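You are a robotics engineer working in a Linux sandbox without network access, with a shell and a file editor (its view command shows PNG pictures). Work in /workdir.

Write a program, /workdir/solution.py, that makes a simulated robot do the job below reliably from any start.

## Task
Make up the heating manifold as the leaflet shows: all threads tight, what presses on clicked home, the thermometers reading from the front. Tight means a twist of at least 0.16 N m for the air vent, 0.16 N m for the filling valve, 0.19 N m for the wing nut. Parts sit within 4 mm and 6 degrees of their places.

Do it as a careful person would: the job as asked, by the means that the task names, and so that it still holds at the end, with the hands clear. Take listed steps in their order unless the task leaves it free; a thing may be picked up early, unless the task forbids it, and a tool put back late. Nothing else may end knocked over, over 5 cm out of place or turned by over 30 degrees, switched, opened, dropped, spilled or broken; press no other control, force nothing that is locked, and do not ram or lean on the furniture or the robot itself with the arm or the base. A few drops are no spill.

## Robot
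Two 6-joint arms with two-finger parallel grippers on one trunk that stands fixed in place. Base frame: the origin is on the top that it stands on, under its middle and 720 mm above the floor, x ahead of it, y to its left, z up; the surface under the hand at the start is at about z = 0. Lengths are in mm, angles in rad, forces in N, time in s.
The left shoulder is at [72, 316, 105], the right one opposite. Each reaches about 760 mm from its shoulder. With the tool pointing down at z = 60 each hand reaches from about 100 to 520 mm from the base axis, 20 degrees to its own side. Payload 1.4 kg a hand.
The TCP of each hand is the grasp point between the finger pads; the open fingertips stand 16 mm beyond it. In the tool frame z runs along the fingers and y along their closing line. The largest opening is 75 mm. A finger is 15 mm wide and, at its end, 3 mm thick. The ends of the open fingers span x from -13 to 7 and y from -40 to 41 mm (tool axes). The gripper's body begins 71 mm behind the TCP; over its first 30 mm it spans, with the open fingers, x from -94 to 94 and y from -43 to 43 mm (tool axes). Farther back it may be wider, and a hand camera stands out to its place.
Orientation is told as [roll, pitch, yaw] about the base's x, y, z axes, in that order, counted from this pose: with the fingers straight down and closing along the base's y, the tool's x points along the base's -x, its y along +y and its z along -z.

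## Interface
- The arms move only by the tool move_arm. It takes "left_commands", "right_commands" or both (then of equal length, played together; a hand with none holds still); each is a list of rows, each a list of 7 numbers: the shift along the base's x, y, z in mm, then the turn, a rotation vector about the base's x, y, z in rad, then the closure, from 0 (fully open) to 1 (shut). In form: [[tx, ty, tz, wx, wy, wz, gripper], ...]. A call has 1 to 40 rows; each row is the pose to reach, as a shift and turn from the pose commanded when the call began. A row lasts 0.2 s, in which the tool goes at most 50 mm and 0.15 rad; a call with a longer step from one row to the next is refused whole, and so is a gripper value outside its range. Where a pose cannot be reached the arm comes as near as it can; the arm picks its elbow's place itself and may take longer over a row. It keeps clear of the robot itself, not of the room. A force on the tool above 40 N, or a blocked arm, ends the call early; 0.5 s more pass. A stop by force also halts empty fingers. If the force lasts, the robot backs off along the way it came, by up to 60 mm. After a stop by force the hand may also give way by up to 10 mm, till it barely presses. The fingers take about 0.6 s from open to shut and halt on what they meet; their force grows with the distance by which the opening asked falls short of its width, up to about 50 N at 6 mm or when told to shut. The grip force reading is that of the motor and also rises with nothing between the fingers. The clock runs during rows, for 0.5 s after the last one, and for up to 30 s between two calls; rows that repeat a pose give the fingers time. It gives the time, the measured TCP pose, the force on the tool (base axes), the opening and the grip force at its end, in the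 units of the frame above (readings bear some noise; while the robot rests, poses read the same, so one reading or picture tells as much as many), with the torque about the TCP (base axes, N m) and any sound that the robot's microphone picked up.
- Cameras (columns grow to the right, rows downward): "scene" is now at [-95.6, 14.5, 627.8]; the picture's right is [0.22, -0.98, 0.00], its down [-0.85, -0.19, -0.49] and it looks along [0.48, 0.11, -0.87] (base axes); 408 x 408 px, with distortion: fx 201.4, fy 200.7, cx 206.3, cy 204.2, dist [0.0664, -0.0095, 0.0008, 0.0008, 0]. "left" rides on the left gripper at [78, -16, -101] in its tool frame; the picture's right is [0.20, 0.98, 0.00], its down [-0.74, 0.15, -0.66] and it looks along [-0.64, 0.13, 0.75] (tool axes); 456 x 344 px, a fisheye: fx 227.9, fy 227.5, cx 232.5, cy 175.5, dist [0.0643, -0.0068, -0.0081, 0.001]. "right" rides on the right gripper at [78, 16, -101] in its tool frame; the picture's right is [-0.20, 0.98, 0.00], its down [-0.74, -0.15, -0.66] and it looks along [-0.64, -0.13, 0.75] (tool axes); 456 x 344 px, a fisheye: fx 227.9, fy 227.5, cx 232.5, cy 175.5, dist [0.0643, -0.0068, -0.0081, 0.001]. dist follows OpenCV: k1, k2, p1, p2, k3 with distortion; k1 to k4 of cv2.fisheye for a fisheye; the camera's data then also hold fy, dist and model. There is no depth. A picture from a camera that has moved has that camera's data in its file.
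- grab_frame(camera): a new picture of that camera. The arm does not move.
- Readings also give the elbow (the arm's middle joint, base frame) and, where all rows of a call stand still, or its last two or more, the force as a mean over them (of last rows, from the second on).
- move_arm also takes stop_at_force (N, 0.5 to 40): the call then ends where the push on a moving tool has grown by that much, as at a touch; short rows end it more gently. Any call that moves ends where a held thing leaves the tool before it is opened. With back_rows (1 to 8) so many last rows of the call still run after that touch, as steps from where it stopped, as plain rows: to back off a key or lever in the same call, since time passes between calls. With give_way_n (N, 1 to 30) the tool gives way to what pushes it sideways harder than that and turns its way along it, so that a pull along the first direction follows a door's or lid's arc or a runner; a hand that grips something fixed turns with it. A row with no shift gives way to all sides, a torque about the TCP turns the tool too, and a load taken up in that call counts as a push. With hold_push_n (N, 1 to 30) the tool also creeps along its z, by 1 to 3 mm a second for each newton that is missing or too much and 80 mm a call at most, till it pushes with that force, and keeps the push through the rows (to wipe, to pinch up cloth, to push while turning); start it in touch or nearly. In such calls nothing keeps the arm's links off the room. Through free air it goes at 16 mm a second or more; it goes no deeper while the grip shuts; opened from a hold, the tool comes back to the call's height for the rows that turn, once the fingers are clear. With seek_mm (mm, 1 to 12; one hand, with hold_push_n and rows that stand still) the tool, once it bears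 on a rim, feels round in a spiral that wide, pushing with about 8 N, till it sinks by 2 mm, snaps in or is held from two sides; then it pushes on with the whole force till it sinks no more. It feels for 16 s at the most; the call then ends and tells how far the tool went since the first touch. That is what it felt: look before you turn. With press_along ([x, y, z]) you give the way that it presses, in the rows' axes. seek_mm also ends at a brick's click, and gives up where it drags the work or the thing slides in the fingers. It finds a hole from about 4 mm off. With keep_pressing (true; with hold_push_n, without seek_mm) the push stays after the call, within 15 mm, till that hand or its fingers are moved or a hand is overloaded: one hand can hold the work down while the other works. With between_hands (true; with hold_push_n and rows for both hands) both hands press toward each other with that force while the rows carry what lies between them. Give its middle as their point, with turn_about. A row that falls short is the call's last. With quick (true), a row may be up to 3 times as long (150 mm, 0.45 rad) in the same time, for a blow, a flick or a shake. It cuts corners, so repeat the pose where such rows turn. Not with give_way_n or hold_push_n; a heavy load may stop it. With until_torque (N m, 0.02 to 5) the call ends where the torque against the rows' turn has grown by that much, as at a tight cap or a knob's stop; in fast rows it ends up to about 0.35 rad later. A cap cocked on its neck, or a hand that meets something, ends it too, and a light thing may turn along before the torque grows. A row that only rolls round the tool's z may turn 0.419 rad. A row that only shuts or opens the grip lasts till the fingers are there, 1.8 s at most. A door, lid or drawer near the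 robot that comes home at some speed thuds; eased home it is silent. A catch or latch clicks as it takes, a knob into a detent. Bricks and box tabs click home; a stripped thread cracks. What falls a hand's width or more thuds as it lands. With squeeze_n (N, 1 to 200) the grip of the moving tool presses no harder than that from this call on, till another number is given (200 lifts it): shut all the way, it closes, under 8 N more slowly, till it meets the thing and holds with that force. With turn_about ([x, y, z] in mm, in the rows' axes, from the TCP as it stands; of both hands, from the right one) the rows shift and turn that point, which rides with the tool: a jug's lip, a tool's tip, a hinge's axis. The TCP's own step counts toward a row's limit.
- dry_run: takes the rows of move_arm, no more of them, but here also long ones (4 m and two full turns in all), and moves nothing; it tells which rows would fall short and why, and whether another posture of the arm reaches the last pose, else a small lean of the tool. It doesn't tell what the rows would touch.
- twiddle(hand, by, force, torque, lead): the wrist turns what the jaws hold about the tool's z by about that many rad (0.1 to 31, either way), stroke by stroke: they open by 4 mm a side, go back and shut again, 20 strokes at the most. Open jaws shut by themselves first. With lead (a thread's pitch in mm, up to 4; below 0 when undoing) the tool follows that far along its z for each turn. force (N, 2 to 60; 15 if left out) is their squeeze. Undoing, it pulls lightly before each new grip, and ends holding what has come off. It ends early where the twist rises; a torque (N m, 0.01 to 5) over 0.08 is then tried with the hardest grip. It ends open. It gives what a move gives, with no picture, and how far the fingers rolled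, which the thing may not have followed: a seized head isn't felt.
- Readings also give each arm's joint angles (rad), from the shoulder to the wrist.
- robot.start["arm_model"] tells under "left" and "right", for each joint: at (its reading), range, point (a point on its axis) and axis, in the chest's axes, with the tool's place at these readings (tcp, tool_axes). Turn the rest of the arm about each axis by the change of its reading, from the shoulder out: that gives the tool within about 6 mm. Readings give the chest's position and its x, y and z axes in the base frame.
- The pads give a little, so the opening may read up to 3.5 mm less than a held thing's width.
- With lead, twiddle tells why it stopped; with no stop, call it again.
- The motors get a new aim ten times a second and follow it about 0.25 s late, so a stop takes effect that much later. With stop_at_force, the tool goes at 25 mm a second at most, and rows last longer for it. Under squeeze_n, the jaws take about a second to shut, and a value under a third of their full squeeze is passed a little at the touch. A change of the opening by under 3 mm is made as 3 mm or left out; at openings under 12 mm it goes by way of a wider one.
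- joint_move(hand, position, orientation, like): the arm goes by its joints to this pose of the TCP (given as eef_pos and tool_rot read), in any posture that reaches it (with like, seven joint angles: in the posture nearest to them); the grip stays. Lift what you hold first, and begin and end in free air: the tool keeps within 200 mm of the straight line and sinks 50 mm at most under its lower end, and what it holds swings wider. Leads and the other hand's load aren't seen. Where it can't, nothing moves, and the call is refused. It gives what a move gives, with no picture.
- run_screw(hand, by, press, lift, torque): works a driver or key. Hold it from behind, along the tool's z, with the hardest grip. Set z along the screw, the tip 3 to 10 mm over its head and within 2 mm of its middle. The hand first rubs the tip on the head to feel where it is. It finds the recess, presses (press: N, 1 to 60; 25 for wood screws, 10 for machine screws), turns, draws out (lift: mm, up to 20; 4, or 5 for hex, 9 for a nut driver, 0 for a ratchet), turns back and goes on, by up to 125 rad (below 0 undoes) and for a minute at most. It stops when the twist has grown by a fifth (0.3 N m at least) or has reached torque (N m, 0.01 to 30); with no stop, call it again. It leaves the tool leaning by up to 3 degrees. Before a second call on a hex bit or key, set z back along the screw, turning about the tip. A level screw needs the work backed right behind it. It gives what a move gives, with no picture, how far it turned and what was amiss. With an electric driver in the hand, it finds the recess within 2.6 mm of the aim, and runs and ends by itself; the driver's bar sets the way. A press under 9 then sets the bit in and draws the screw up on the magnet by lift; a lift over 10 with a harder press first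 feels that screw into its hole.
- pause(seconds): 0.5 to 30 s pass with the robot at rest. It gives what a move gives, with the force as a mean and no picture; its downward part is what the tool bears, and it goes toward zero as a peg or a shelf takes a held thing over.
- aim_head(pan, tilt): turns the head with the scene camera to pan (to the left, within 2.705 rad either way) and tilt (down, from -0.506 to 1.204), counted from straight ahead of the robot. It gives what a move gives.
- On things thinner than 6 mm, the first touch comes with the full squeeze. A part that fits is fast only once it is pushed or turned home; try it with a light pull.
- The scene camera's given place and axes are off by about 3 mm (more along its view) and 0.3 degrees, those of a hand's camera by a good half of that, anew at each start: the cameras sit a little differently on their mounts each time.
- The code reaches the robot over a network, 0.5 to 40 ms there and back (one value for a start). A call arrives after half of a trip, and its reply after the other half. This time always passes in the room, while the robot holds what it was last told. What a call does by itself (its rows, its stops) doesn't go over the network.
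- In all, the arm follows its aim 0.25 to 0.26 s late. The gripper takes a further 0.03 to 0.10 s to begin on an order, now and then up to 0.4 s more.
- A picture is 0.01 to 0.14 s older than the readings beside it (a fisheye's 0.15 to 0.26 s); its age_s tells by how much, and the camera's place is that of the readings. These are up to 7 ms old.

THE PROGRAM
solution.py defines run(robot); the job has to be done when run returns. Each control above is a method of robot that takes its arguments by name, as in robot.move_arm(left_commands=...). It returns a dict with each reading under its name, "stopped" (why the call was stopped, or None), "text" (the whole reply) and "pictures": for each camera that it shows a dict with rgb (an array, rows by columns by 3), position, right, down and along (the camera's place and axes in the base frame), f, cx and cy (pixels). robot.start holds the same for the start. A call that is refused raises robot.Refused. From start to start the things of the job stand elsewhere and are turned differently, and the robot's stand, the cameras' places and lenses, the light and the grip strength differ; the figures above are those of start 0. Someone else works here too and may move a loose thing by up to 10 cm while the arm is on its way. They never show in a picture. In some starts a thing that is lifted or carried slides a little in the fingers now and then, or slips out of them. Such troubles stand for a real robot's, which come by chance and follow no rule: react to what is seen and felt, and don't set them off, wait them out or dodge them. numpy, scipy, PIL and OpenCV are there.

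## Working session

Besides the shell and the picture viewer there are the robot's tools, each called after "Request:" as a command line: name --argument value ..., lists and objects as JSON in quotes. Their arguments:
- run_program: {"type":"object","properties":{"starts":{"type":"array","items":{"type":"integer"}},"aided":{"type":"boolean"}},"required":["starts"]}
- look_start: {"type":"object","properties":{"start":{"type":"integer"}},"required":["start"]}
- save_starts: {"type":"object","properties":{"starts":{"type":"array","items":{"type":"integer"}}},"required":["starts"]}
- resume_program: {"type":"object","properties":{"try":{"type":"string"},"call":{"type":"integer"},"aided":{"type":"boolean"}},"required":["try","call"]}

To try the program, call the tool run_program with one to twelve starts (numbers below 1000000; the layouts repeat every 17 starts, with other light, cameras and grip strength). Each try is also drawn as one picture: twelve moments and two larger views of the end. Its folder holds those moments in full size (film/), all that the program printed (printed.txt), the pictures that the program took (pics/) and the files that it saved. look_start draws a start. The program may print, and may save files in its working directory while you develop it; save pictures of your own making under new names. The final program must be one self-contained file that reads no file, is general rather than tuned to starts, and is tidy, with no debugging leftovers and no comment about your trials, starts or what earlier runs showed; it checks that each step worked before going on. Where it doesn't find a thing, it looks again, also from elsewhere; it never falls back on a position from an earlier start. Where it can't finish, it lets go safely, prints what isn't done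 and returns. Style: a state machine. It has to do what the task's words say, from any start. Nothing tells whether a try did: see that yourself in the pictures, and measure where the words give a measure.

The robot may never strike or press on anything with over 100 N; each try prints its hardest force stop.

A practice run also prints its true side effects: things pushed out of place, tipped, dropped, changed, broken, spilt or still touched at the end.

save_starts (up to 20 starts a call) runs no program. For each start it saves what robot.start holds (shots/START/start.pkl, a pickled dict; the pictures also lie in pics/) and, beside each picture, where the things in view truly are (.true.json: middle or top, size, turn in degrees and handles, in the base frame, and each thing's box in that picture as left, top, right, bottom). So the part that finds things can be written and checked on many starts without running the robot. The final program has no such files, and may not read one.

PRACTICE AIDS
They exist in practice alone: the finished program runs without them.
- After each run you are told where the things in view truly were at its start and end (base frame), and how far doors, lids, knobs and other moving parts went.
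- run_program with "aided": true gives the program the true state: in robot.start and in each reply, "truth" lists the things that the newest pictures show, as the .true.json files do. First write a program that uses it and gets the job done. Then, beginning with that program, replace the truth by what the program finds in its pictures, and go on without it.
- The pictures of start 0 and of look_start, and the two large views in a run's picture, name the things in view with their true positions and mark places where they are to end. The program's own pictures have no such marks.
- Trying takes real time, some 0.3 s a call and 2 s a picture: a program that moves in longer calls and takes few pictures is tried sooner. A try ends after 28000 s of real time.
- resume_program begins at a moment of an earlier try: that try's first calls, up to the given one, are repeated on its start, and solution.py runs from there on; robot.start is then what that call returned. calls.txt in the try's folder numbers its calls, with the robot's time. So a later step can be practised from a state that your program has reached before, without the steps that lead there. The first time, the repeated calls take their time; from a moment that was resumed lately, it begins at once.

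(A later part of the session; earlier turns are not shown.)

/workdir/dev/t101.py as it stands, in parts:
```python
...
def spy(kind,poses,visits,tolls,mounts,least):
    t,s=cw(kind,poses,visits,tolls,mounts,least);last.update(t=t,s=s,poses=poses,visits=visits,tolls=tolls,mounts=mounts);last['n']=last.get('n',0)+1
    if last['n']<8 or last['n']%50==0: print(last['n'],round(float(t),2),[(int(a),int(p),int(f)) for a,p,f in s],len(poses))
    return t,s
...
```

```bash
cd /workdir/dev; sed -i "s/if last\['n'\]<8 or last\['n'\]%50==0/if last['n']%100==0/" t101.py; for s in 53 66 62 61; do grep -h "checkpoint" ../runs/020_start$s/log.txt | awk '{printf "%s ",$NF}'; echo; done; python3 t101.py 20 57 1791 'actuator 4'; python3 t101.py 20 65 1619 'actuator 4'; python3 t101.py 20 53 2055 'air vent'; python3 t101.py 20 66 1610 'actuator 3'; python3 t101.py 20 61 394 'left clamp'
```

```text
315 380 415 493 551 620 953 1281 1348 1384 1424 1526 1564 1596 1655 1823 1856 1888 2055 
192 254 284 312 358 386 654 1158 1190 1233 1289 1421 1512 1590 1648 1760 1793 1829 1986 2156 
392 481 509 540 578 623 967 1358 1416 1451 1497 1567 1623 1782 1886 2268 2345 2509 2698 
176 276 330 358 390 450 807 1419 1467 1498 1534 1591 1646 1704 1778 1835 1868 1900 2079 2271 
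[('actuator', array([ 450., -315.,   20.]), np.float64(0.98)), ('red thermometer', array([353., 350.,  13.]), np.float64(0.96)), ('blue thermometer', array([437., 305.,  15.]), np.float64(0.88)), ('air vent', array([554., 312.,  17.]), np.float64(0.64)), ('filling valve', array([268., 445.,  13.]), np.float64(0.71))]
actuator [ 450. -315.   20.] yaw -1.74 lean 1.59 cost 10.38 iters 11 1s 10.383215
    right 0 [ 446. -339.   20.] yaw -1.74 lean 1.59 fam 27 w 40  tilt 2.77 c 0.78 
    right 44 [ 430. -325.    0.] yaw 0.00 lean 0.00 fam 24 w 40  tilt 0.79 c 1.47 toll 4.05
    right 44 [ 430. -325.    0.] yaw 0.00 lean 0.00 fam 17 w 40  tilt 0.13 c 0.04 toll 4.05
    right -1 [ 352. -123.   58.] yaw 0.00 lean 0.00 fam 17 w 40  tilt 0.13 c 0.04 
[('actuator', array([ 213., -130.,   21.]), np.float64(0.97)), ('red thermometer', array([230., 400.,  17.]), np.float64(0.95)), ('blue thermometer', array([413., 268.,  14.]), np.float64(0.92)), ('air vent', array([509., 247.,  16.]), np.float64(0.73)), ('filling valve', array([125., 103.,  21.]), np.float64(0.84))]
actuator [ 213. -130.   21.] yaw 2.86 lean 1.58 cost 10.73 iters 15 1s 10.734055
    right 0 [ 190. -124.   22.] yaw 2.86 lean 1.58 fam 6 w 40  tilt 0.01 c 0.19 
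    right 368 [ 201. -137.   20.] yaw -0.52 lean 1.58 fam 6 w 40  tilt 0.01 c 0.19 toll 4.03
    right 368 [ 201. -137.   20.] yaw -0.52 lean 1.58 fam 11 w 40  tilt 0.66 c 0.91 toll 4.03
    right 20 [ 180. -125.    0.] yaw 0.00 lean 0.00 fam 11 w 40  tilt 0.92 c 1.31 toll 4.02
    right 20 [ 180. -125.    0.] yaw 0.00 lean 0.00 fam 17 w 40  tilt 0.13 c 0.04 toll 4.02
    right -1 [ 343. -125.   58.] yaw -0.00 lean 0.00 fam 17 w 40  tilt 0.13 c 0.04 
[('air vent', array([559., 369.,  16.]), np.float64(0.77))]
air vent [559. 369.  16.] yaw -2.46 lean 1.59 cost 12.47 iters 25 2s 12.472582
    left 0 [537. 351.  17.] yaw -2.46 lean 1.59 fam 4 w 33  tilt 0.25 c 0.51 
    left 411 [494. 375.  17.] yaw -1.05 lean 1.58 fam 4 w 33  tilt 0.25 c 0.58 toll 4.08
    left 411 [494. 375.  17.] yaw -1.05 lean 1.58 fam 11 w 33  tilt 0.66 c 1.02 toll 4.08
    left 39 [205. 175.   0.] yaw 0.00 lean 0.00 fam 11 w 33  tilt 0.92 c 1.29 toll 4.63
    right 39 [205. 175.   0.] yaw 0.00 lean 0.00 fam 18 w 33  tilt 0.00 c 0.23 toll 4.63
    right -1 [ 458. -207.   61.] yaw -0.00 lean 0.00 fam 18 w 33  tilt 0.00 c 0.13 Traceback (most recent call last):
  File "/workdir/dev/t101.py", line 4, in <module>
    b=from_checkpoint(r,st,n)
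  File "/workdir/dev/pv.py", line 42, in from_checkpoint
    b,n=U(io.BytesIO(zlib.decompress(open(rundir(r,st)+'/ck_%04d.bin'%n,'rb').read()))).load();b.planner=Planner(b.room)
                                     ~~~~^^^^^^^^^^^^^^^^^^^^^^^^^^^^^^^^^^^^
FileNotFoundError: [Errno 2] No such file or directory: '/workdir/runs/020_start66/ck_1610.bin'
Traceback (most recent call last):
  File "/workdir/dev/t101.py", line 4, in <module>
    b=from_checkpoint(r,st,n)
  File "/workdir/dev/pv.py", line 42, in from_checkpoint
    b,n=U(io.BytesIO(zlib.decompress(open(rundir(r,st)+'/ck_%04d.bin'%n,'rb').read()))).load();b.planner=Planner(b.room)
                                     ~~~~^^^^^^^^^^^^^^^^^^^^^^^^^^^^^^^^^^^^
FileNotFoundError: [Errno 2] No such file or directory: '/workdir/runs/020_start61/ck_0394.bin'
```

```bash
cd /workdir; cat src/f_arm.py
```

```text
# ---------------------------------------------------------------------------------------------- an arm

STIFFNESS = np.array([80e3, 80e3, 80e3, 10e3, 10e3, 10e3])
FLEX = np.array([1.0, 1.2, 2.5, 5.0, 5.0, 5.0]) * 1e-6
FRICTION = np.array([0.005, 0.008, 0.019, 0.0215, 0.0185, 0.0145])
SCATTER = np.array([0.0013, 0.008, 0.008, 0.003, 0.0022, 0.0025])
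PLAY = np.array([0.0025, 0.0015, 0.001, 0.001, 0.001, 0.0015])
SCRUB_PUSH = 4.5
USUAL_ERROR = np.r_[np.zeros(6), 0, 0, -4, 0, -0.018, 0, 0.005, 0.008, 0.008]
ERROR_SPREAD = np.r_[0.012, 0.015, 0.02, 0.05, 0.035, 0.05, 10, 10, 4, 0.01, 0.008, 0.012, 0.004, 0.008, 0.006]


class Trouble(Exception):
    """A step didn't go as planned; the state machine decides how to go on."""


class NoWay(Trouble):
    """A place can't be come at; the arm is still in free air."""


class Slipped(Trouble):
    """The load has left the fingers."""


class Unseen(Trouble):
    """The manifold is not where it was thought to be."""


def say(*words):
    print(*words, flush=True)


def reported_pose(reply, hand):
    roll, pitch, yaw = reply[hand + '_tool_rot']
    return pose(reply[hand + '_eef_pos'], rotation(yaw * EZ) @ rotation(pitch * EY) @ rotation(roll * EX) @ TOOL_DOWN)


def roll_pitch_yaw(T):
    R = T[:3, :3] @ TOOL_DOWN
    return [math.atan2(R[2, 1], R[2, 2]), -math.asin(R[2, 0]), math.atan2(R[1, 0], R[0, 0])]


class Arm:
    """One arm: its readings, the error of those readings, and moves that allow for the joints' friction.

    Joint angles are as the motors read them; tool poses are true ones. error holds the joints' offsets, the shift
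    and turn of the trunk, and the sag of three joints.
    """

    def __init__(self, robot, hand):
        self.robot, self.hand = robot, hand
        self.error, self.sense = USUAL_ERROR.copy(), np.zeros(6)
        self.mount = self.told_mount = inverse(reported_pose(robot.start, hand)) @ Picture(robot.start['pictures'][hand]).pose
        self.q = self.aim = backward(hand, reported_pose(robot.start, hand))
        self.opening, self.adrift = OPEN, True
        self.load, self.held, self.firm, self.heard = None, None, True, ''
        self.note(robot.start)

    def note(self, reply, aims=()):
        """Takes in the readings after a call that led through these aims."""
        q = refined(self.hand, np.delete(reply[self.hand + '_joint angles'], 2), reported_pose(reply, self.hand), 0.0004)
        middle, band = self.aim_for(q, 0) - q, self.friction(q)
        for aim in aims:
            step = np.clip(self.q, aim - middle - band, aim - middle + band) - self.q
            self.sense, self.q = np.clip(self.sense + step / PLAY, -1, 1), self.q + step
        if not len(aims):
            self.sense = np.clip(self.sense + (q - self.q) / PLAY, -1, 1)
        self.q, self.reply = q, reply
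        self.width, self.twist = reply[self.hand + '_width'], reply[self.hand + '_moment'][2]
        self.push = reply.get(self.hand + '_mean force', reply[self.hand + '_force'])[2]
        self.heard += str(reply.get('heard') or '')

    @staticmethod
    def deviation(q, error):
        fore, pitch = np.sin(q[..., 1] + q[..., 2] - CRANK), np.sin(q[..., 1:4].sum(-1))
        sag = np.zeros_like(q)
        sag[..., 1:4] = error[12:] * np.stack([np.sin(q[..., 1]) + 0.6 * fore, fore + 0.33 * pitch, pitch], -1)
        return error[:6] + sag

    def slackened(self):
        """The joint angles less the play that the last movement has left and the flex under the load."""
        return self.q - PLAY * self.sense - FLEX * self.bearing(self.q)

    def tool(self, q=None, error=None, links=False):
        q, error = self.slackened() if q is None else q, self.error if error is None else error
        T, centres = forward(self.hand, q + self.deviation(q, error), True)
        trunk = self.trunk(error)
        return (trunk @ T, apply(trunk, centres)) if links else trunk @ T

    @staticmethod
    def trunk(error):
        return nudged(shift(z=CHEST), error[6:12]) @ shift(z=-CHEST)

    def joints(self, T):
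        q = backward(self.hand, inverse(self.trunk(self.error)) @ T)
        return q - self.deviation(q, self.error)

    def near_joints(self, T):
        """Joint angles that put the TCP at T, with the tool leaning outward where the wrist can't bend far enough."""
        T = np.array(T)
        for _ in range(5):
            q = self.joints(T)
            excess = np.clip(np.maximum(q[..., 3] - HIGHEST[3] + 0.07, 0.2 * (LOWEST[2] + 0.07 - q[..., 2])), 0, 0.3)
            turn = SIDE[self.hand] * q[..., 0]
            axis = np.cross(np.stack([np.sin(turn), -np.cos(turn), 0 * turn], -1)[..., None, :], -np.eye(3))
            lean = 0.6 * excess[..., None, None]
            T[..., :3, :3] = (np.eye(3) + np.sin(lean) * axis + (1 - np.cos(lean)) * axis @ axis) @ T[..., :3, :3]
        return self.joints(T)

    def rows(self, aims, opening, step=44.0):
        """Rows for move_arm that lead from the present aim through these aims, and the aim of each row."""
        dense = [self.aim]
        for goal in aims:
            for count in itertools.count(1):
                piece = np.linspace(dense[-1], goal, count + 1)
                T = forward(self.hand, piece)
                if (np.linalg.norm(np.diff(T[:, :3, 3], axis=0), axis=1).max() < step
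                        and np.linalg.norm(np.diff(T[:, :3, :3], axis=0), axis=(1, 2)).max() < step / 230):
                    break
            dense += list(piece[1:])
        T = forward(self.hand, np.array(dense))
        steps = np.array([difference(A, T[0]) for A in T])
        for before, step in zip(steps, steps[1:]):
            if length(step[3:] - before[3:]) > pi:
                step[3:] -= 2 * pi * unit(step[3:])
        return [[*map(float, step), 1 - opening / OPEN] for step in steps[1:]], dense[1:]

    def send(self, aims, opening=None, rest=0, step=44.0, **options):
        """Leads the motors' aim through the given joint angles, then lets rest rows pass."""
        self.opening = self.opening if opening is None else float(np.clip(opening, 0, OPEN))
        aims = [np.clip(q, LOWEST + 0.004, HIGHEST - 0.004) for q in aims]
        aims += aims[-1:] * rest
        while aims:
            rows, aims = self.rows(aims, self.opening, step)
            count = next((k for k, row in enumerate(rows) if k == 40 or length(row[3:6]) > 2.9), len(rows))
            self.note(self.robot.move_arm(**{self.hand + '_commands': rows[:count]}, **options), aims[:count])
            if self.reply['stopped'] or 'short' in self.reply['text']:
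                self.aim, self.adrift = self.q, True
                why = self.reply['stopped'] or 'it fell short'
                raise (Slipped if 'left the tool' in why else Trouble)(f'the {self.hand} arm was stopped ({why})')
            self.aim, aims = aims[count - 1], aims[count:]

    def would_pass(self, path):
        """Whether the robot's own guard lets the arm follow this path."""
        rows = self.rows(path, self.opening, 70.0)[0]
        rows = rows[::-1][::math.ceil(len(rows) / 40)][::-1]
        try:
            return 'short' not in self.robot.dry_run(**{self.hand + '_commands': rows})['text']
        except self.robot.Refused:
            return False

    def anchor(self):
        """Sets the motors' aim outright: move_arm only shifts it, and after a stop or a long way it is uncertain."""
        aim = np.clip(self.aim_for(self.q, 0) if self.adrift else self.aim, LOWEST + 0.01, HIGHEST - 0.01)
        T, self.adrift = forward(self.hand, aim), False
        try:
            self.note(self.robot.joint_move(hand=self.hand, position=T[:3, 3].tolist(), orientation=roll_pitch_yaw(T),
                                            like=np.insert(aim, 2, 0).tolist()))
            self.aim = aim
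        except self.robot.Refused as refusal:
            say('trouble:', refusal)

    def back_off(self, height, opening):
        """After a stop: eases off, sets the fingers and goes straight up."""
        self.anchor()
        self.grip(opening)
        self.rise(height)

    def torques(self, q, force, point, torque=(0, 0, 0)):
        """The joints' torques (N mm) with which the tool exerts a force at this point of its own, and a torque."""
        lever = forward(self.hand, q)[:3, :3] @ point
        return jacobian(self.hand, q).T @ np.r_[force, np.cross(lever, force) + torque]

    def lead(self, q, force, point, torque=(0, 0, 0)):
        """How far the aim must run ahead of q for the tool to exert them without moving."""
        return self.torques(q, force, point, torque) * (1 / STIFFNESS + FLEX)

    def bearing(self, q):
        """The joints' torques that carry the load."""
        if self.load is None:
            return np.zeros(6)
        return self.torques(q, self.load.kind.weight * EZ, apply(self.held, self.load.kind.middle))

    def friction(self, q):
        """How far each joint lags behind its aim; at the shoulder this grows with the weight that it bears."""
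        weight = abs(sin(q[1]) + 0.6 * sin(q[1] + q[2] - CRANK) + 0.2 * sin(q[1:4].sum()))
        return FRICTION + np.eye(6)[1] * 0.016 * weight

    def aim_for(self, q, way):
        """The aim that brings the joints to q when they move this way (-1, 0 or 1 each)."""
        band = self.friction(q)
        return q + self.bearing(q) / STIFFNESS + way * band - 0.2 * (band - FRICTION)

    def follow(self, path, opening=None, rest=3, step=44.0, exact=False, halt=0):
        """Moves along a path of postures, each joint's aim running ahead by its lag.

        exact takes that lag up before each leg, and halt is the number of rows for which it waits at each corner.
        """
        aims, last, way = [], self.q, np.zeros(6)
        for q in path:
            q = q + FLEX * self.bearing(q)
            before, way = way, np.where(np.abs(q - last) > 0.004, np.sign(q - last), 0)
            aims += aims[-1:] * halt + [self.aim_for(last, 0.8 * way)] * int(exact and (way != before).any())
            aims.append(self.aim_for(q, way))
            last = q
        self.send(aims, opening, rest, step)

    def jog(self, steps, extra=0.0):
        """A small move of some joints, while the others stay at rest in the middle of their friction."""
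        start, way = self.q, np.sign(steps)
        count = int(np.abs(steps).max() / 0.012) + 2
        self.send([self.aim_for(start + t * steps, way * min(1.0, 0.75 + t)) + t * way * extra
                   for t in np.linspace(0, 1, count)], rest=3)

    def raised(self, q, heights):
        """The postures with the TCP at these heights above that of q; far out, only shoulder and wrist move."""
        start, postures = forward(self.hand, q)[:3, 3], np.tile(q, (len(heights), 1))
        outward = (start - arm_base(self.hand)) * (1, 1, 0)
        if length(outward) < 190:
            return backward(self.hand, np.array([shift(z=h) @ forward(self.hand, q) for h in heights]))
        outward = unit(outward)
        for _ in range(4):
            T, centres = forward(self.hand, postures, True)
            miss = start + np.outer(heights, EZ) - T[:, :3, 3]
            shoulder, knuckle = (T[:, :3, 3] - centres[:, k] for k in (0, 2))
            postures[:, 1] -= miss[:, 2] / np.maximum(shoulder @ outward, 90)
            miss = start - forward(self.hand, postures)[:, :3, 3]
            postures[:, 3] -= miss @ outward / np.maximum(-knuckle[:, 2], 150)
            postures[:, 3] = np.minimum(postures[:, 3], max(q[3], HIGHEST[3] - 0.04))
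        return postures

    def correction(self, goal, point, slack):
        """Joint steps that bring the tool to goal, and the miss that remains if only the shoulder moves.

        point is the tool's point that matters most, slack what may be missed there (3 shifts, 3 turns). The shoulder
        is always free, as it makes the last way down; other joints move only where that is worth their scatter.
        """
        lowered, offset = self.slackened(), shift(*point)
        for _ in range(3):
            lowered[1] += (goal @ offset - self.tool(lowered) @ offset)[2, 3] / self.sink(lowered, point)
        T = self.tool(lowered)
        J = self.rates(lowered, point)
        miss = difference(goal @ offset, T @ offset)
        A, b, best = J / slack[:, None], miss / slack, (np.inf, None)
        for mask in itertools.product((0, 1), (1,), (0, 1), (0, 1), (0, 1), (0, 1)):
            steps = np.linalg.solve((A.T @ A) * np.outer(mask, mask) + np.eye(6) * 50, (A.T @ b) * mask)
            noise = (np.delete(A, 2, 0) * SCATTER * mask)[:, [0, 2, 3, 4, 5]]
            cost = length(b - A @ steps) ** 2 + (noise ** 2).sum() + 0.15 * sum(mask)
            best = min(best, (cost, steps), key=lambda pair: pair[0])
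        return best[1] + lowered - self.slackened(), miss

    def rates(self, q, point):
        """The shift of a point of the tool and the tool's turn for a unit step of each joint."""
        J = jacobian(self.hand, q)
        J[:3] += np.cross(J[3:].T, forward(self.hand, q)[:3, :3] @ point).T
        return J

    def sink(self, q, point):
        """How far a point of the tool moves up for a unit step of the shoulder."""
        T, centres = forward(self.hand, q, True)
        return -max(float((apply(T, point) - centres[0]) @ unit(centres[0] - arm_base(self.hand))), 60.0)

    def approach(self, goal, point, slack, above, opening=None):
        """From over goal, comes straight down till the tool is this far above it."""
        q, height = self.slackened() + self.correction(goal, point, slack)[0], (self.tool() - goal)[2, 3]
        self.follow(self.raised(q, np.linspace(height, above, int(abs(height - above) / 15) + 2)), opening, step=14.0, exact=True)

    def rise(self, height, opening=None):
        heights = np.linspace(0, height, int(height / 12) + 2)[1:]
        self.follow(self.raised(self.slackened(), heights), opening, step=16.0, exact=True)

    def steer(self, goal, point, slack, tries=6):
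        """Trims the posture until lowering the shoulder alone leads to goal. Gives the miss that remains."""
        extra = np.zeros(6)
        for _ in range(tries):
            steps, miss = self.correction(goal, point, slack)
            steps[1], start = 0, self.q
            if not steps.any() or length(miss / slack) < 1:
                return miss
            below = (goal - self.tool(self.slackened() + steps))[2] @ (*point, 1)
            steps[1] = (below > -1) * (below + 3) / self.sink(self.q, point)
            self.jog(steps + PLAY * (np.sign(steps) - self.sense) * (steps != 0), extra)
            stuck = (steps != 0) & ((self.q - start) * np.sign(steps) < 0.4 * np.abs(steps))
            extra = np.where(stuck, extra + 0.18 * FRICTION, extra / 2)
        return self.correction(goal, point, slack)[1]

    def lower(self, height, point, within=1.5):
        """Lowers a point of the tool to this height with the shoulder alone; gives how far above it stays."""
        for attempt in range(3):
            above = apply(self.tool(), point)[2] - height
            if above < within or attempt == 2:
                return above
            self.jog(np.eye(6)[1] * above / -self.sink(self.q, point), 0.005 * attempt)

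    def scrub(self, point, radius, turn, first):
        """Rubs the load to and fro on the rim that it rests on, with the wrist; says whether it has sunk in.

        The strokes form a star of this radius that begins at the heading first; turn is a wiggle about the upright.
        """
        centre, drag, top = self.q, 1.2, None
        J = self.rates(centre, point)
        wrist = np.vstack([np.zeros((3, 3)), np.linalg.pinv(J[[0, 1, 5], 3:] * [[1], [1], [100]], 0.02) * (1, 1, 100)])
        for k in range(11):
            reach = (radius + 0.45 * drag + 0.5) * (k > 0)
            azimuth = first + (k - 1) * 0.8 * pi + (k > 5) * 0.2 * pi
            start, goal = self.q, centre + wrist @ (reach * cos(azimuth), reach * sin(azimuth), turn * (k % 3 - 1))
            goal[:3] = start[:3]
            stroke, way = (J[:3] @ (goal - start)) * (1, 1, 0), np.tanh((goal - start) / 0.003) + np.eye(6)[1]
            force = drag * unit(stroke) * (k > 0) - SCRUB_PUSH * EZ
            lead = self.torques(start, force, point) / STIFFNESS
            self.send([self.aim_for(start + t * (goal - start), way) + lead for t in (0.25, 0.5, 0.75, 1)], rest=1)
            height, short = apply(self.tool(), point)[2], (J[:3] @ (goal - self.q)) @ unit(stroke)
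            log('     scrub', k, 'at', (J[:3] @ (self.q - centre)), 'short', short, 'drag', drag, 'F', self.push)
            top = height if top is None else top
            if height < top - 3:
                break
            drag = float(np.clip(drag + 0.17 * short * (k > 0), 0.3, 7))
        self.send([self.aim_for(np.r_[self.q[:3], centre[3:]], np.eye(6)[1])], rest=2)
        return height < top - 3

    def bear_down(self, point, most):
        """Pushes the load straight down, harder and harder till it is heard to snap home, and eases off again."""
        q = self.q
        for force in np.arange(8, most + 4, 3):
            self.send([self.aim_for(q, 0) + self.lead(q, -force * EZ, point)], rest=3)
            log('     press', force, 'F', self.push, 'z', apply(self.tool(), point)[2], self.heard)
            if self.snapped() or self.push > most:
                break
        q = self.q - FLEX * self.torques(self.q, -force * EZ, point)
        self.send([self.aim_for(q, 0) + self.lead(q, -f * EZ, point) for f in np.linspace(force, 0, 5)], rest=2)

    def snapped(self):
        return 'snap' in self.heard or 'click' in self.heard

    def grip(self, opening):
        self.send([self.aim_for(self.q, 0)], opening, rest=3)

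    def look(self):
        """A picture from the hand's camera, with the camera's true pose and the hand's own shape."""
        picture = Picture(self.robot.grab_frame(camera=self.hand)['pictures'][self.hand])
        self.q = refined(self.hand, self.q, picture.pose @ inverse(self.told_mount), 0.001)
        picture.arm, picture.q, picture.opening = self, self.slackened(), self.width
        picture.update()
        return picture

    def find_mount(self, pictures):
        """Measures where the camera really sits on the hand, from how it sees the fingers."""
        steps = []
        for picture in pictures:
            shape, T = picture.hand[0]
            fit = fit_edges(picture, shape, T, information([2.5] * 3 + [0.003] * 3), ground=ANY, spans=(12, 8, 5, 3, 2))
            if fit.support > 0.7:
                steps.append(difference(inverse(fit.pose), self.mount))
        if steps:
            self.mount = nudged(self.mount, np.median(steps, 0))


class Calibration:
    """Fits the errors of both arms' readings to what their cameras have seen.

    sightings are (picture, Fit) of the plate. landmarks are parts at rest, each with the height of its middle and a
    list of (picture, ray); the rays must meet at that height. The arms share all errors but the joints' offsets.
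    """

    def __init__(self, arms):
        self.arms, self.sightings, self.landmarks = arms, [], []
        self.usual, self.spread = (np.r_[v[:6], v] for v in (USUAL_ERROR, ERROR_SPREAD))
        self.errors = self.usual.copy()

    def share(self, arm, errors):
        first = 6 * self.arms.index(arm)
        return np.r_[errors[first:first + 6], errors[12:]]

    def solve(self, plate):
        steps = self.spread * 1e-3
        for _ in range(3):
            @functools.lru_cache(None)
            def cameras(view):
                return np.array([view.arm.tool(view.q, self.share(view.arm, self.errors + step))
                                 for step in (0, *np.diag(steps))]) @ view.arm.mount

            terms = []
            for view, fit in self.sightings:
                seen = inverse(cameras(view)) @ plate
                J = np.array([difference(T, seen[0]) for T in seen[1:]]).T / steps
                spread = 4 * fit.cov + J[:, :12] @ J[:, :12].T * 0.0015 ** 2 + np.diag([0.2] * 3 + [6e-6] * 3)
                terms.append((J, difference(fit.pose, seen[0]), np.linalg.inv(spread)))
            for height, views in self.landmarks:
                T = np.array([cameras(view) for view, _ in views])
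                rays = np.einsum('neij,nj->nei', T[..., :3, :3], np.array([ray for _, ray in views]))
                p = (T[..., :3, 3] + rays * (height - T[..., 2:3, 3]) / rays[..., 2:])[..., :2]
                for spot in p - p.mean(0):
                    terms.append(((spot[1:] - spot[0]).T / steps, -spot[0], np.eye(2) / 1.3 ** 2))
            matrix = np.diag(1 / self.spread ** 2)
            vector = matrix @ (self.usual - self.errors)
            for J, miss, weight in terms:
                weight = weight / max(1.0, math.sqrt(miss @ weight @ miss / len(miss)) / 2)
                matrix, vector = matrix + J.T @ weight @ J, vector + J.T @ weight @ miss
            self.errors = self.errors + np.linalg.solve(matrix, vector)
        for arm in self.arms:
            arm.error = self.share(arm, self.errors)
```

```bash
cd /workdir; n=$(grep -n "DONE filling valve" runs/020_start60/log.txt | cut -d: -f1); sed -n "$n,+60p" runs/020_start60/log.txt | cut -c1-330
```

```text
3525 2348 DONE filling valve
3525 2348 STATE choose
3525 2348 checkpoint 2348
3525 2348 PLAN air vent [262 436 16.5] merit 1 left cost 7.054369 final False tilt 0.664
3525 2348 STATE pick
3536 2354    remeasure air vent q 0.607 first 0.607 hidden False n 64.7 moved [-0.5 -2.0 -1.7|-0.001 -0.000 0.035]
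3539 2356    remeasure air vent q 0.596 first 0.596 hidden False n 74.5 moved [-0.3 -0.3 -0.0|-0.005 -0.003 0.004]
3544 2359   grip air vent above -0.31 off [-0.2 0.6 -0.6|0.033 0.002 -0.018] width 31.7 of 33 loose False F -0.15
3546 2361    hold air vent sup 0.609 first 0.609 n 46 moved [0.4 0.1 -0.0|0.002 -0.001 -0.002] w 31.7
3546 2361 STATE set_down
3555 2365    hold air vent sup 0.643 first 0.643 n 48.4 moved [-0.2 0.2 0.4|-0.004 -0.006 0.007] w 31.7
3557 2366     ! move_arm left hand out of reach, approached as far as the arm can: row 4 (row 4: the arm would meet the robot's body; short by 6.0 mm and 0.017 rad)
3557 2366 TROUBLE the left arm was stopped (it fell short)
3557 2366 STATE recover
3561 2369 STATE set_down
3569 2373    hold air vent sup 0.59 first 0.59 n 44.4 moved [-0.1 -0.2 -0.3|0.004 -0.003 -0.004] w 31.7
3574 2375   set down air vent miss [3.1 1.5 -0.0|0.001 -0.012 -0.005] above 0.816 F -0.38 lean 1.58
3578 2378    remeasure air vent q 0.807 first 0.807 hidden False n 78.1 moved [-3.3 -2.0 -1.0|0.002 0.001 0.006]
3578 2378 STATE clear
3578 2378 STATE choose
3578 2378 PLAN air vent [253 430 15.9] merit 1 left cost 7.072733 final False tilt 0.662
3578 2378 STATE pick
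3583 2382    remeasure air vent q 0.719 first 0.719 hidden False n 71.4 moved [0.6 1.0 0.0|-0.001 -0.001 0.015]
3585 2384    remeasure air vent q 0.766 first 0.766 hidden False n 86.7 moved [-0.2 -0.6 0.5|-0.006 -0.003 -0.011]
3590 2387   grip air vent above 0.352 off [-0.2 0.8 0.4|-0.010 0.021 -0.010] width 31.7 of 33 loose False F 0
3592 2389    hold air vent sup 0.718 first 0.718 n 53.7 moved [-0.5 0.3 0.5|-0.001 -0.001 0.002] w 31.7
3592 2389 STATE set_down
3592 2390     ! dry_run left hand would fall short: row 17 (row 17: the arm would meet the robot's body; short by 14.0 mm and 0.052 rad; no clear posture reaches the last pose from here; it does with the tool turned by [-0.157, -0.017, -0.209] rad about the base axes)
3600 2394    hold air vent sup 0.72 first 0.72 n 53.8 moved [0.0 0.1 0.4|-0.000 -0.003 0.000] w 31.7
3602 2395     ! move_arm left hand out of reach, approached as far as the arm can: row 4 (row 4: the arm would meet the robot's body; short by 8.0 mm and 0.035 rad)
3602 2395 TROUBLE the left arm was stopped (it fell short)
3602 2395 STATE recover
3606 2398 STATE set_down
3614 2402    hold air vent sup 0.755 first 0.755 n 56.5 moved [0.0 -0.1 -0.4|0.001 0.005 -0.000] w 31.7
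3620 2405   set down air vent miss [0.8 -1.0 -0.0|-0.019 0.008 -0.007] above 0.732 F 0.68 lean 1.58
3623 2408    remeasure air vent q 0.685 first 0.685 hidden False n 70.4 moved [4.8 2.8 -1.5|-0.000 -0.000 0.013]
3623 2408 STATE clear
3623 2408 STATE choose
3623 2408 PLAN air vent [256 433 15.2] merit 1 left cost 7.1865005 final False tilt 0.664
3623 2408 STATE pick
3628 2412    remeasure air vent q 0.643 first 0.643 hidden False n 71.7 moved [0.0 0.8 -0.2|0.001 0.000 0.009]
3631 2414    remeasure air vent q 0.549 first 0.549 hidden False n 77.9 moved [-0.4 -1.3 -0.5|-0.003 -0.002 -0.017]
3637 2418   grip air vent above 0.231 off [-0.1 0.8 0.3|-0.006 0.007 0.003] width 31.7 of 33 loose False F -0.05
3640 2420    hold air vent sup 0.652 first 0.652 n 49 moved [-1.0 0.3 -0.2|-0.001 -0.001 0.001] w 31.7
3640 2420 STATE set_down
3640 2421     ! dry_run left hand would fall short: row 17 (row 17: the arm would meet the robot's body; short by 12.0 mm and 0.052 rad; no clear posture reaches the last pose from here; it does with the tool turned by [-0.157, -0.017, -0.209] rad about the base axes)
3647 2425    hold air vent sup 0.667 first 0.667 n 50.3 moved [0.3 0.3 0.0|-0.003 -0.008 0.004] w 31.7
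3649 2426     ! move_arm left hand out of reach, approached as far as the arm can: row 4 (row 4: the arm would meet the robot's body; short by 7.0 mm and 0.035 rad)
3649 2426 TROUBLE the left arm was stopped (it fell short)
3649 2426 STATE recover
3653 2429 STATE set_down
3661 2433    hold air vent sup 0.672 first 0.672 n 50.4 moved [-0.4 -0.1 0.1|0.001 -0.004 -0.001] w 31.4
3665 2435   set down air vent miss [2.8 -0.3 -0.0|-0.008 -0.002 -0.002] above -0.476 F 0.83 lean 1.58
3668 2438    remeasure air vent q 0.648 first 0.648 hidden False n 70.3 moved [-2.7 -0.8 -1.6|0.001 0.001 0.002]
3668 2438 STATE clear
3668 2438 STATE choose
3668 2438 PLAN air vent [250 431 15.2] merit 1 left cost 7.1642523 final False tilt 0.663
3668 2438 STATE pick
3673 2442    remeasure air vent q 0.63 first 0.63 hidden False n 72.1 moved [0.9 0.8 -0.1|0.000 0.000 0.004]
3676 2444    remeasure air vent q 0.634 first 0.634 hidden False n 81.4 moved [-0.1 -1.2 0.0|-0.006 -0.003 -0.008]
3681 2447   grip air vent above 0.249 off [0.3 0.8 0.6|-0.012 0.013 0.003] width 31.7 of 33 loose False F 0.31
```

```bash
cd /workdir; cat src/j_hands.py; sed -n 1,110p src/i_bench.py
```

```text
# ------------------------------------------------------------------------------------- handling parts

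PAD = np.array([0.0, 0.0, 8.0])
GRASP_SLACK = np.array([1.8, 1.8, 2, 0.06, 0.06, 0.05])
WIDE_SPANS, NARROW_SPANS = (14, 9, 6, 4, 2.5, 2), (6, 4, 2.5, 2)


def dial_upright(part, picture, T):
    """The pose T of a part; that of a thermometer is turned to suit its dial, if the picture shows that clearly."""
    if not part.kind.dial:
        return T
    turned, clarity = dial_heading(picture, T)
    log('   dial', clarity, 'turn', difference(turned, T)[5])
    return turned if clarity > (0.3 if length(difference(turned, T)) < 0.12 else 0.45) else T


class Handling(Bench):
    """Taking parts up and setting them down, guided by the hand's camera."""

    def remeasure(self, part, picture, spans, reaches=()):
        """Fits a part anew where it is thought to lie, or else within one of these reaches of that.

        Says whether it is there, or may be, being hidden.
        """
        kind, bodies = part.kind, self.room.bodies(part)
        others = picture.hand + in_camera(picture, bodies)

        def quality(found):
            return found.fit.support * colour_share(picture, kind, found.fit.pose, others)[0] * (found.fit.count > 14)

        def within(reach):
            return lambda p: np.linalg.norm((p - part.middle)[:, :2], axis=1) < reach

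        best = first = max((Sweep(picture, None).measure(kind, part.pose @ turn, others, spans) for turn in kind.mix_ups), key=quality)
        hidden = colour_share(picture, kind, inverse(picture.pose) @ part.pose, others)[1] < 0.45
        for reach, enough in zip(reaches, (0.3, 0.3) if len(kind.rests) == 1 else (0.7, 0.3)):
            if quality(best) < enough and not hidden:
                floor = self.room.floor(part.middle)
                rivals = Sweep(picture, bodies).parts(kind, within(reach), bodies, 3, floor, 2 + reach / 50)
                best = max([best] + rivals, key=lambda f: quality(f) * math.sqrt(f.fit.count) * (1.15 if f is first else 1))
        log('   remeasure', kind.name, 'q', quality(best), 'first', quality(first), 'hidden', hidden, 'n', best.fit.count, 'moved', difference(best.pose, part.pose))
        if quality(best) < 0.3:
            return hidden
        part.pose, part.picture, part.merit = dial_upright(part, picture, best.pose), None, max(part.merit, quality(best))
        if not kind.round and part.rest is not kind.rests[0]:
            level = part.settled(part.middle + EZ)
            part.pose = shift(*(part.middle - apply(level, kind.middle))) @ level
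        return True

    def locate(self, part, picture):
        """Measures a part and its loose neighbours in a picture from close by; says whether it may be there."""
        for other in self.room.loose():
            if other is not part and length(other.middle - part.middle) < 110:
                self.remeasure(other, picture, (9, 6, 4, 2.5, 2))
        return self.remeasure(part, picture, WIDE_SPANS, (35, 140) if part.place is None else ())

    def forget(self, part, near):
        """Gives up a part that is not where it was thought to be; it is to be sought near this point."""
        self.room.parts.remove(part)
        self.trail = near
        if part.place is not None:
            part.place.part, part.place = None, None

    def lose(self, arm):
        """Looks below the hand for the load that has slipped out of it."""
        part, arm.load = arm.load, None
        self.forget(part, arm.tool()[:3, 3] * (1, 1, 0))
        arm.back_off(25, part.kind.widths[0] + 22)
        self.take_in(arm.look(), [part.kind])
        log('   LOST', part.kind.name, self.trail, [(p.middle.round(), round(p.merit, 2)) for p in self.room.loose(part.kind)])

    def take_hold(self, move):
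        """Closes the fingers on the move's part. If its looks keep changing with the view, it is taken as planned."""
        arm, part, kind = move.arm, move.part, move.part.kind
        grasps, width = kind.grasps[kind.family == kind.family[move.number]], kind.widths[move.number]
        expected, planned = part.pose, part.pose @ kind.grasps[move.number]

        def nearest_grasp():
            grip = min(grasps, key=lambda G: length((part.pose @ G - planned)[:3, :3]))
            if kind.round or part.rest is kind.rests[0]:
                return grip
            tips = apply(part.pose @ grip, hand_balls(arm.hand, round(width))[:, :3])[:, 2].min() - self.room.floor(part.middle)
            return grip @ shift(z=np.clip(tips + 1.2, 0, 5.5))

        self.hover(arm, planned, HOVER, move.opening)
        if not (self.locate(part, arm.look()) or self.room.doubted(part) or part.place and part.place.threaded):
            self.room.phantoms.append(part)
            self.forget(part, part.middle)
            raise Trouble(f'the {kind.name} is not where it was')
        if length(difference(part.pose @ nearest_grasp(), planned) / np.repeat([16, 0.3], 3)) > 1:
            part.surprises, step = part.surprises + 1, (part.middle - apply(expected, kind.middle)) * (1, 1, 0)
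            if part.surprises % 4 or length(step) > 8:
                raise Trouble(f'the {kind.name} lies otherwise than thought')
            part.pose = shift(*step) @ expected
        arm.approach(part.pose @ nearest_grasp(), PAD, GRASP_SLACK, 7)
        self.remeasure(part, arm.look(), NARROW_SPANS)
        grip = nearest_grasp()
        goal = part.pose @ grip
        arm.steer(goal, PAD, GRASP_SLACK)
        above = arm.lower(apply(goal, PAD)[2], PAD)
        off = difference(inverse(arm.tool()) @ goal, np.eye(4))
        if above > 6:
            log('  blocked', kind.name, 'above', above, 'F', arm.push)
            part.failures.append((arm.hand, goal))
            self.planner.barred.append((arm, arm.joints(goal)))
            arm.rise(HOVER - min(above, 25))
            raise Trouble(f'the hand does not get down to the {kind.name}')
        arm.grip(0)
        log('  grip', kind.name, 'above', above, 'off', off, 'width', arm.width, 'of', width, 'loose', kind.loose[move.number], 'F', arm.push)
        arm.firm = not kind.loose[move.number]
        if not (width - 6 if arm.firm else 4) < arm.width < width + 4:
            part.failures.append((arm.hand, goal))
            empty = arm.width < 4
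            arm.grip(move.opening)
            arm.rise(HOVER)
            if empty and part.merit < 0.35 or len(part.failures) > 3:
                self.room.phantoms.append(part)
                self.forget(part, part.middle)
            raise Trouble(f'the fingers did not close on the {kind.name} as they should')
        if not arm.firm and len(kind.rests) == 1:
            grip = min(kind.grasps[~kind.loose], key=lambda G: length((G - grip)[:3, :3]))
        part.picture, part.views, part.surprises = None, [], 0
        arm.load, arm.held = part, shift(off[0], 0, off[2]) @ spin(EY, off[4]) @ inverse(grip)

    def measure_hold(self, arm, picture, doubting=False):
        """Measures how a firmly held load sits in the fingers; unless it is on its seat, it may have slid far."""
        if arm.width < 3:
            raise Slipped(f'the {arm.load.kind.name} has slipped out of the fingers')
        if not arm.firm:
            return
        kind, to_camera = arm.load.kind, inverse(arm.mount)
        others = picture.hand + in_camera(picture, self.room.bodies())

        def fitted(T, give, spans):
            lever = apply(to_camera, PAD) - T[:3, 3]
            prior = information([give, 0.5, give, 0.012, give / 35, 0.012], to_camera[:3, :3], lever)
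            twist = np.r_[0, 0, 0, T[:3, 2]] * 0.1 * (kind.joint == 'screw' and not kind.round)
            return fit_edges(picture, kind.shape, T, np.linalg.inv(np.linalg.inv(prior) + np.outer(twist, twist)), others, spans=spans)

        fit = first = fitted(to_camera @ arm.held, 1.5, (10, 7, 4, 2.5, 2))
        if doubting or fit.support < 0.65 and arm.load.place is None:
            slides = [shift(x, 0, z) @ shift(*PAD) @ spin(EY, turn) @ shift(*-PAD)
                      for turn in (0, -0.3, 0.3) for x in (0, -8, 8) for z in (-6, 0, 7, 14)]
            fits = sorted((fitted(to_camera @ slide @ arm.held, 6, (14, 9, 5)) for slide in slides), key=lambda f: -f.count)
            fits = [fit] + [fitted(f.pose, 3, (7, 4, 2.5, 2)) for f in fits[:6]]
            fit = max(fits, key=lambda f: f.count * (1.5 - 0.3 * doubting if f is first else 1) * (f.support > 0.45 or f is first))
        log('   hold', kind.name, 'sup', fit.support, 'first', first.support, 'n', fit.count, 'moved', difference(arm.mount @ fit.pose, arm.held), 'w', arm.width)
        if fit.support > 0.42:
            arm.held = arm.mount @ inverse(picture.pose) @ dial_upright(arm.load, picture, picture.pose @ fit.pose)

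    def carry(self, arm, targets, final, height):
        """Takes the load to this height over the best of the targets, and gives the number of that."""
        for _ in range(4):
            k, _ = self.planner.placing(arm, arm.load, targets, inverse(arm.held), arm.width, final, 60)
            if k is None:
                break
            try:
                self.hover(arm, targets[k] @ inverse(arm.held), height)
                return k
            except NoWay:
                continue
        raise NoWay(f'there is no room to set the {arm.load.kind.name} down')

    @staticmethod
    def let_go(arm, T):
        """Opens the fingers on a part that rests at T, and leaves it."""
        arm.load.pose, arm.load = T, None
        arm.grip(arm.width + 16)
        arm.rise(HOVER)

    @staticmethod
    def landed(arm, poses):
        """These poses of the load, lowered till it, or else a finger, meets the bench."""
        balls = hand_balls(arm.hand, round(arm.width + 12))
        fingers = apply(inverse(arm.held), balls[balls[:, 2] > -2, :3])
        lowest = np.minimum(apply(poses, arm.load.shape.corners)[..., 2].min(1), apply(poses, fingers)[..., 2].min(1) + 1)
        return np.array([shift(z=-z) @ T for z, T in zip(lowest, poses)])

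    def lay_down(self, arm, stops):
        """Sets the load down on the bench in one of these poses, or near one."""
        part, random = arm.load, self.planner.random
        slack = np.array([4, 4, 2, 0.03, 0.03, min(0.1, 8 / part.kind.size.max())])
        stops = self.landed(arm, stops)
        try:
            k = self.carry(arm, stops, False, 30)
        except NoWay:
            steps = random.uniform(-1, 1, (60, 6)) * (12, 12, 0, 0, 0, 0.15)
            stops = np.array([nudged(stops[random.integers(len(stops))], step) for step in steps])
            stops = stops[self.planner.margins(part, stops) > 4]
            k = self.carry(arm, stops, False, 30)
        self.measure_hold(arm, arm.look())
        stop, point = self.landed(arm, stops[k:k + 1])[0], apply(arm.held, part.kind.middle)
        goal = stop @ inverse(arm.held)
        arm.approach(goal, point, slack, 8)
        miss = arm.steer(goal, point, slack)
        above = arm.lower(apply(goal, point)[2] - 2, point)
        log('  set down', part.kind.name, 'miss', miss, 'above', above, 'F', arm.push, 'lean', angle_between(stop[:3, 2], EZ))
        part.pose, part.failures, part.stays = arm.tool() @ arm.held, [], part.stays + [stop]
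        self.let_go(arm, part.settled(part.middle + EZ))
        self.locate(part, arm.look())


# ------------------------------------------------------------------------------------ looking about

BARS, CONVINCING = ('red bar', 'blue bar'), 0.45


class Bench:
    """Getting to know the bench: where the plate, the leaflet and the parts are, and how the arms' readings err."""

    def __init__(self, robot):
        self.robot = robot
        self.arms = [Arm(robot, hand) for hand in SIDE]
        self.room = Room(self.arms)
        self.planner, self.calibration = Planner(self.room), Calibration(self.arms)
        self.plate = Shape(plate_solids(), 4)
        self.sample, self.calibrated, self.trail = {}, False, -500 * EX

    def travel(self, arm, goal, opening=None, beyond=()):
        """Takes the arm to a posture by a clear path."""
        for other in self.arms:
            if other is not arm and np.abs(other.q - PARKED).max() > 0.2:
                self.park(other)
        self.come_free(arm)
        width = max(arm.opening if opening is None else opening, arm.width * bool(arm.load))
        path = self.planner.route(arm, goal, width, beyond)
        if path is None:
            raise NoWay(f'the {arm.hand} arm has no clear way')
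        arm.follow(path, opening, halt=2)
        arm.anchor()

    def come_free(self, arm):
        """Lifts the hand out from between things."""
        if arm.adrift:
            arm.anchor()
        for _ in range(2):
            if self.room.clearance(arm, arm.q[None], arm.width, load=load_points(arm))[0] < 2 and arm.tool()[2, 3] < 200:
                arm.rise(22)

    def hover(self, arm, T, height, opening=None):
        """Takes the tool to this height over T; a place that can't be come at is barred from further plans."""
        q = arm.joints(T)
        try:
            self.travel(arm, arm.raised(q, [height])[0], opening, [q])
        except Trouble:
            self.planner.barred.append((arm, q))
            raise

    def park(self, arm):
        self.come_free(arm)
        path = self.planner.route(arm, PARKED, arm.width)
        arm.follow(path or self.way_up(arm) + [PARKED], rest=0, halt=2)

    @staticmethod
    def way_up(arm):
        """A way straight up and back from wherever the arm is, to above everything."""
        path = list(column(arm, arm.tool(), [40, 90]))
        return path + [np.r_[path[-1][0], PARKED[1:5], path[-1][5]]]

    def clear_the_view(self):
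        for arm in self.arms:
            arm.anchor()
            arm.follow(self.way_up(arm) + [PARKED], OPEN, rest=0)

    def head_sweep(self, pan, bodies):
        self.robot.aim_head(pan=pan, tilt=1.0)
        self.robot.pause(seconds=0.5)
        return Sweep(Picture(self.robot.grab_frame(camera='scene')['pictures']['scene']), bodies)

    def find_fixture(self, sweep, shape, key, colour, spread, spans, support=0.7):
        camera, yaws = inverse(sweep.picture.pose), np.arange(-0.4, 0.41, 0.05)
        guesses = sweep.guesses(shape.skin(600), np.eye(4), key, colour, yaws, self.room.on_bench, 8, 4, 30)
        fits = [fit_edges(sweep.picture, shape, camera @ T, information(spread, camera[:3, :3]), spans=spans) for T in guesses]
        fit = max(fits, key=lambda fit: fit.support * fit.count, default=None)
        if fit is None or fit.support < support:
            return None
        T = sweep.picture.pose @ fit.pose
        return Body(shape, shift(*T[:2, 3]) @ spin(EZ, heading(T[:3, 0])))

    def find_fixtures(self):
        """Finds the plate, the leaflet and the bars with the head's camera."""
        room = self.room
        for pan in (0.0, 0.5, -0.5, 0.25, -0.25):
            sweep = self.head_sweep(pan, room.bodies())
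            room.plate = room.plate or self.find_fixture(sweep, self.plate, (-BAR_X, 60, PLATE_TOP), BLUE,
                                                         [15, 15, 2, 0.005, 0.005, 0.1], (5, 3, 2, 1.5))
            room.leaflet = room.leaflet or self.find_fixture(sweep, LEAFLET, (10, 0, 17), WHITE,
                                                             [25, 25, 2, 0.005, 0.02, 0.1], (10, 7, 5, 3, 2))
            if room.plate and room.leaflet:
                sweep.hide(in_camera(sweep.picture, room.bodies()))
                for kind in self.missing(BARS, 0.2):
                    room.add(sweep.parts(kind, room.on_bench, room.bodies(), 2)[:1])
                if not self.missing(BARS, 0.2):
                    return
        if not (room.plate and room.leaflet):
            raise Trouble('the plate or the leaflet is not to be seen')

    def missing(self, names=KINDS, merit=0.35):
        return [KINDS[name] for name in names
                if sum(part.kind.name == name and part.merit > merit for part in self.room.parts) < KINDS[name].count]

    def tour(self, arm, postures):
        """Pictures from these postures, taken in a short round; those that can't be reached are left out."""
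        postures = list(postures)
        while postures:
            k = int(np.argmin([(np.abs(q - arm.q) * (2.5, 2, 2, 1, 1, 1)).max() for q in postures]))
            try:
                self.travel(arm, postures.pop(k), OPEN)
            except Trouble:
                continue
```

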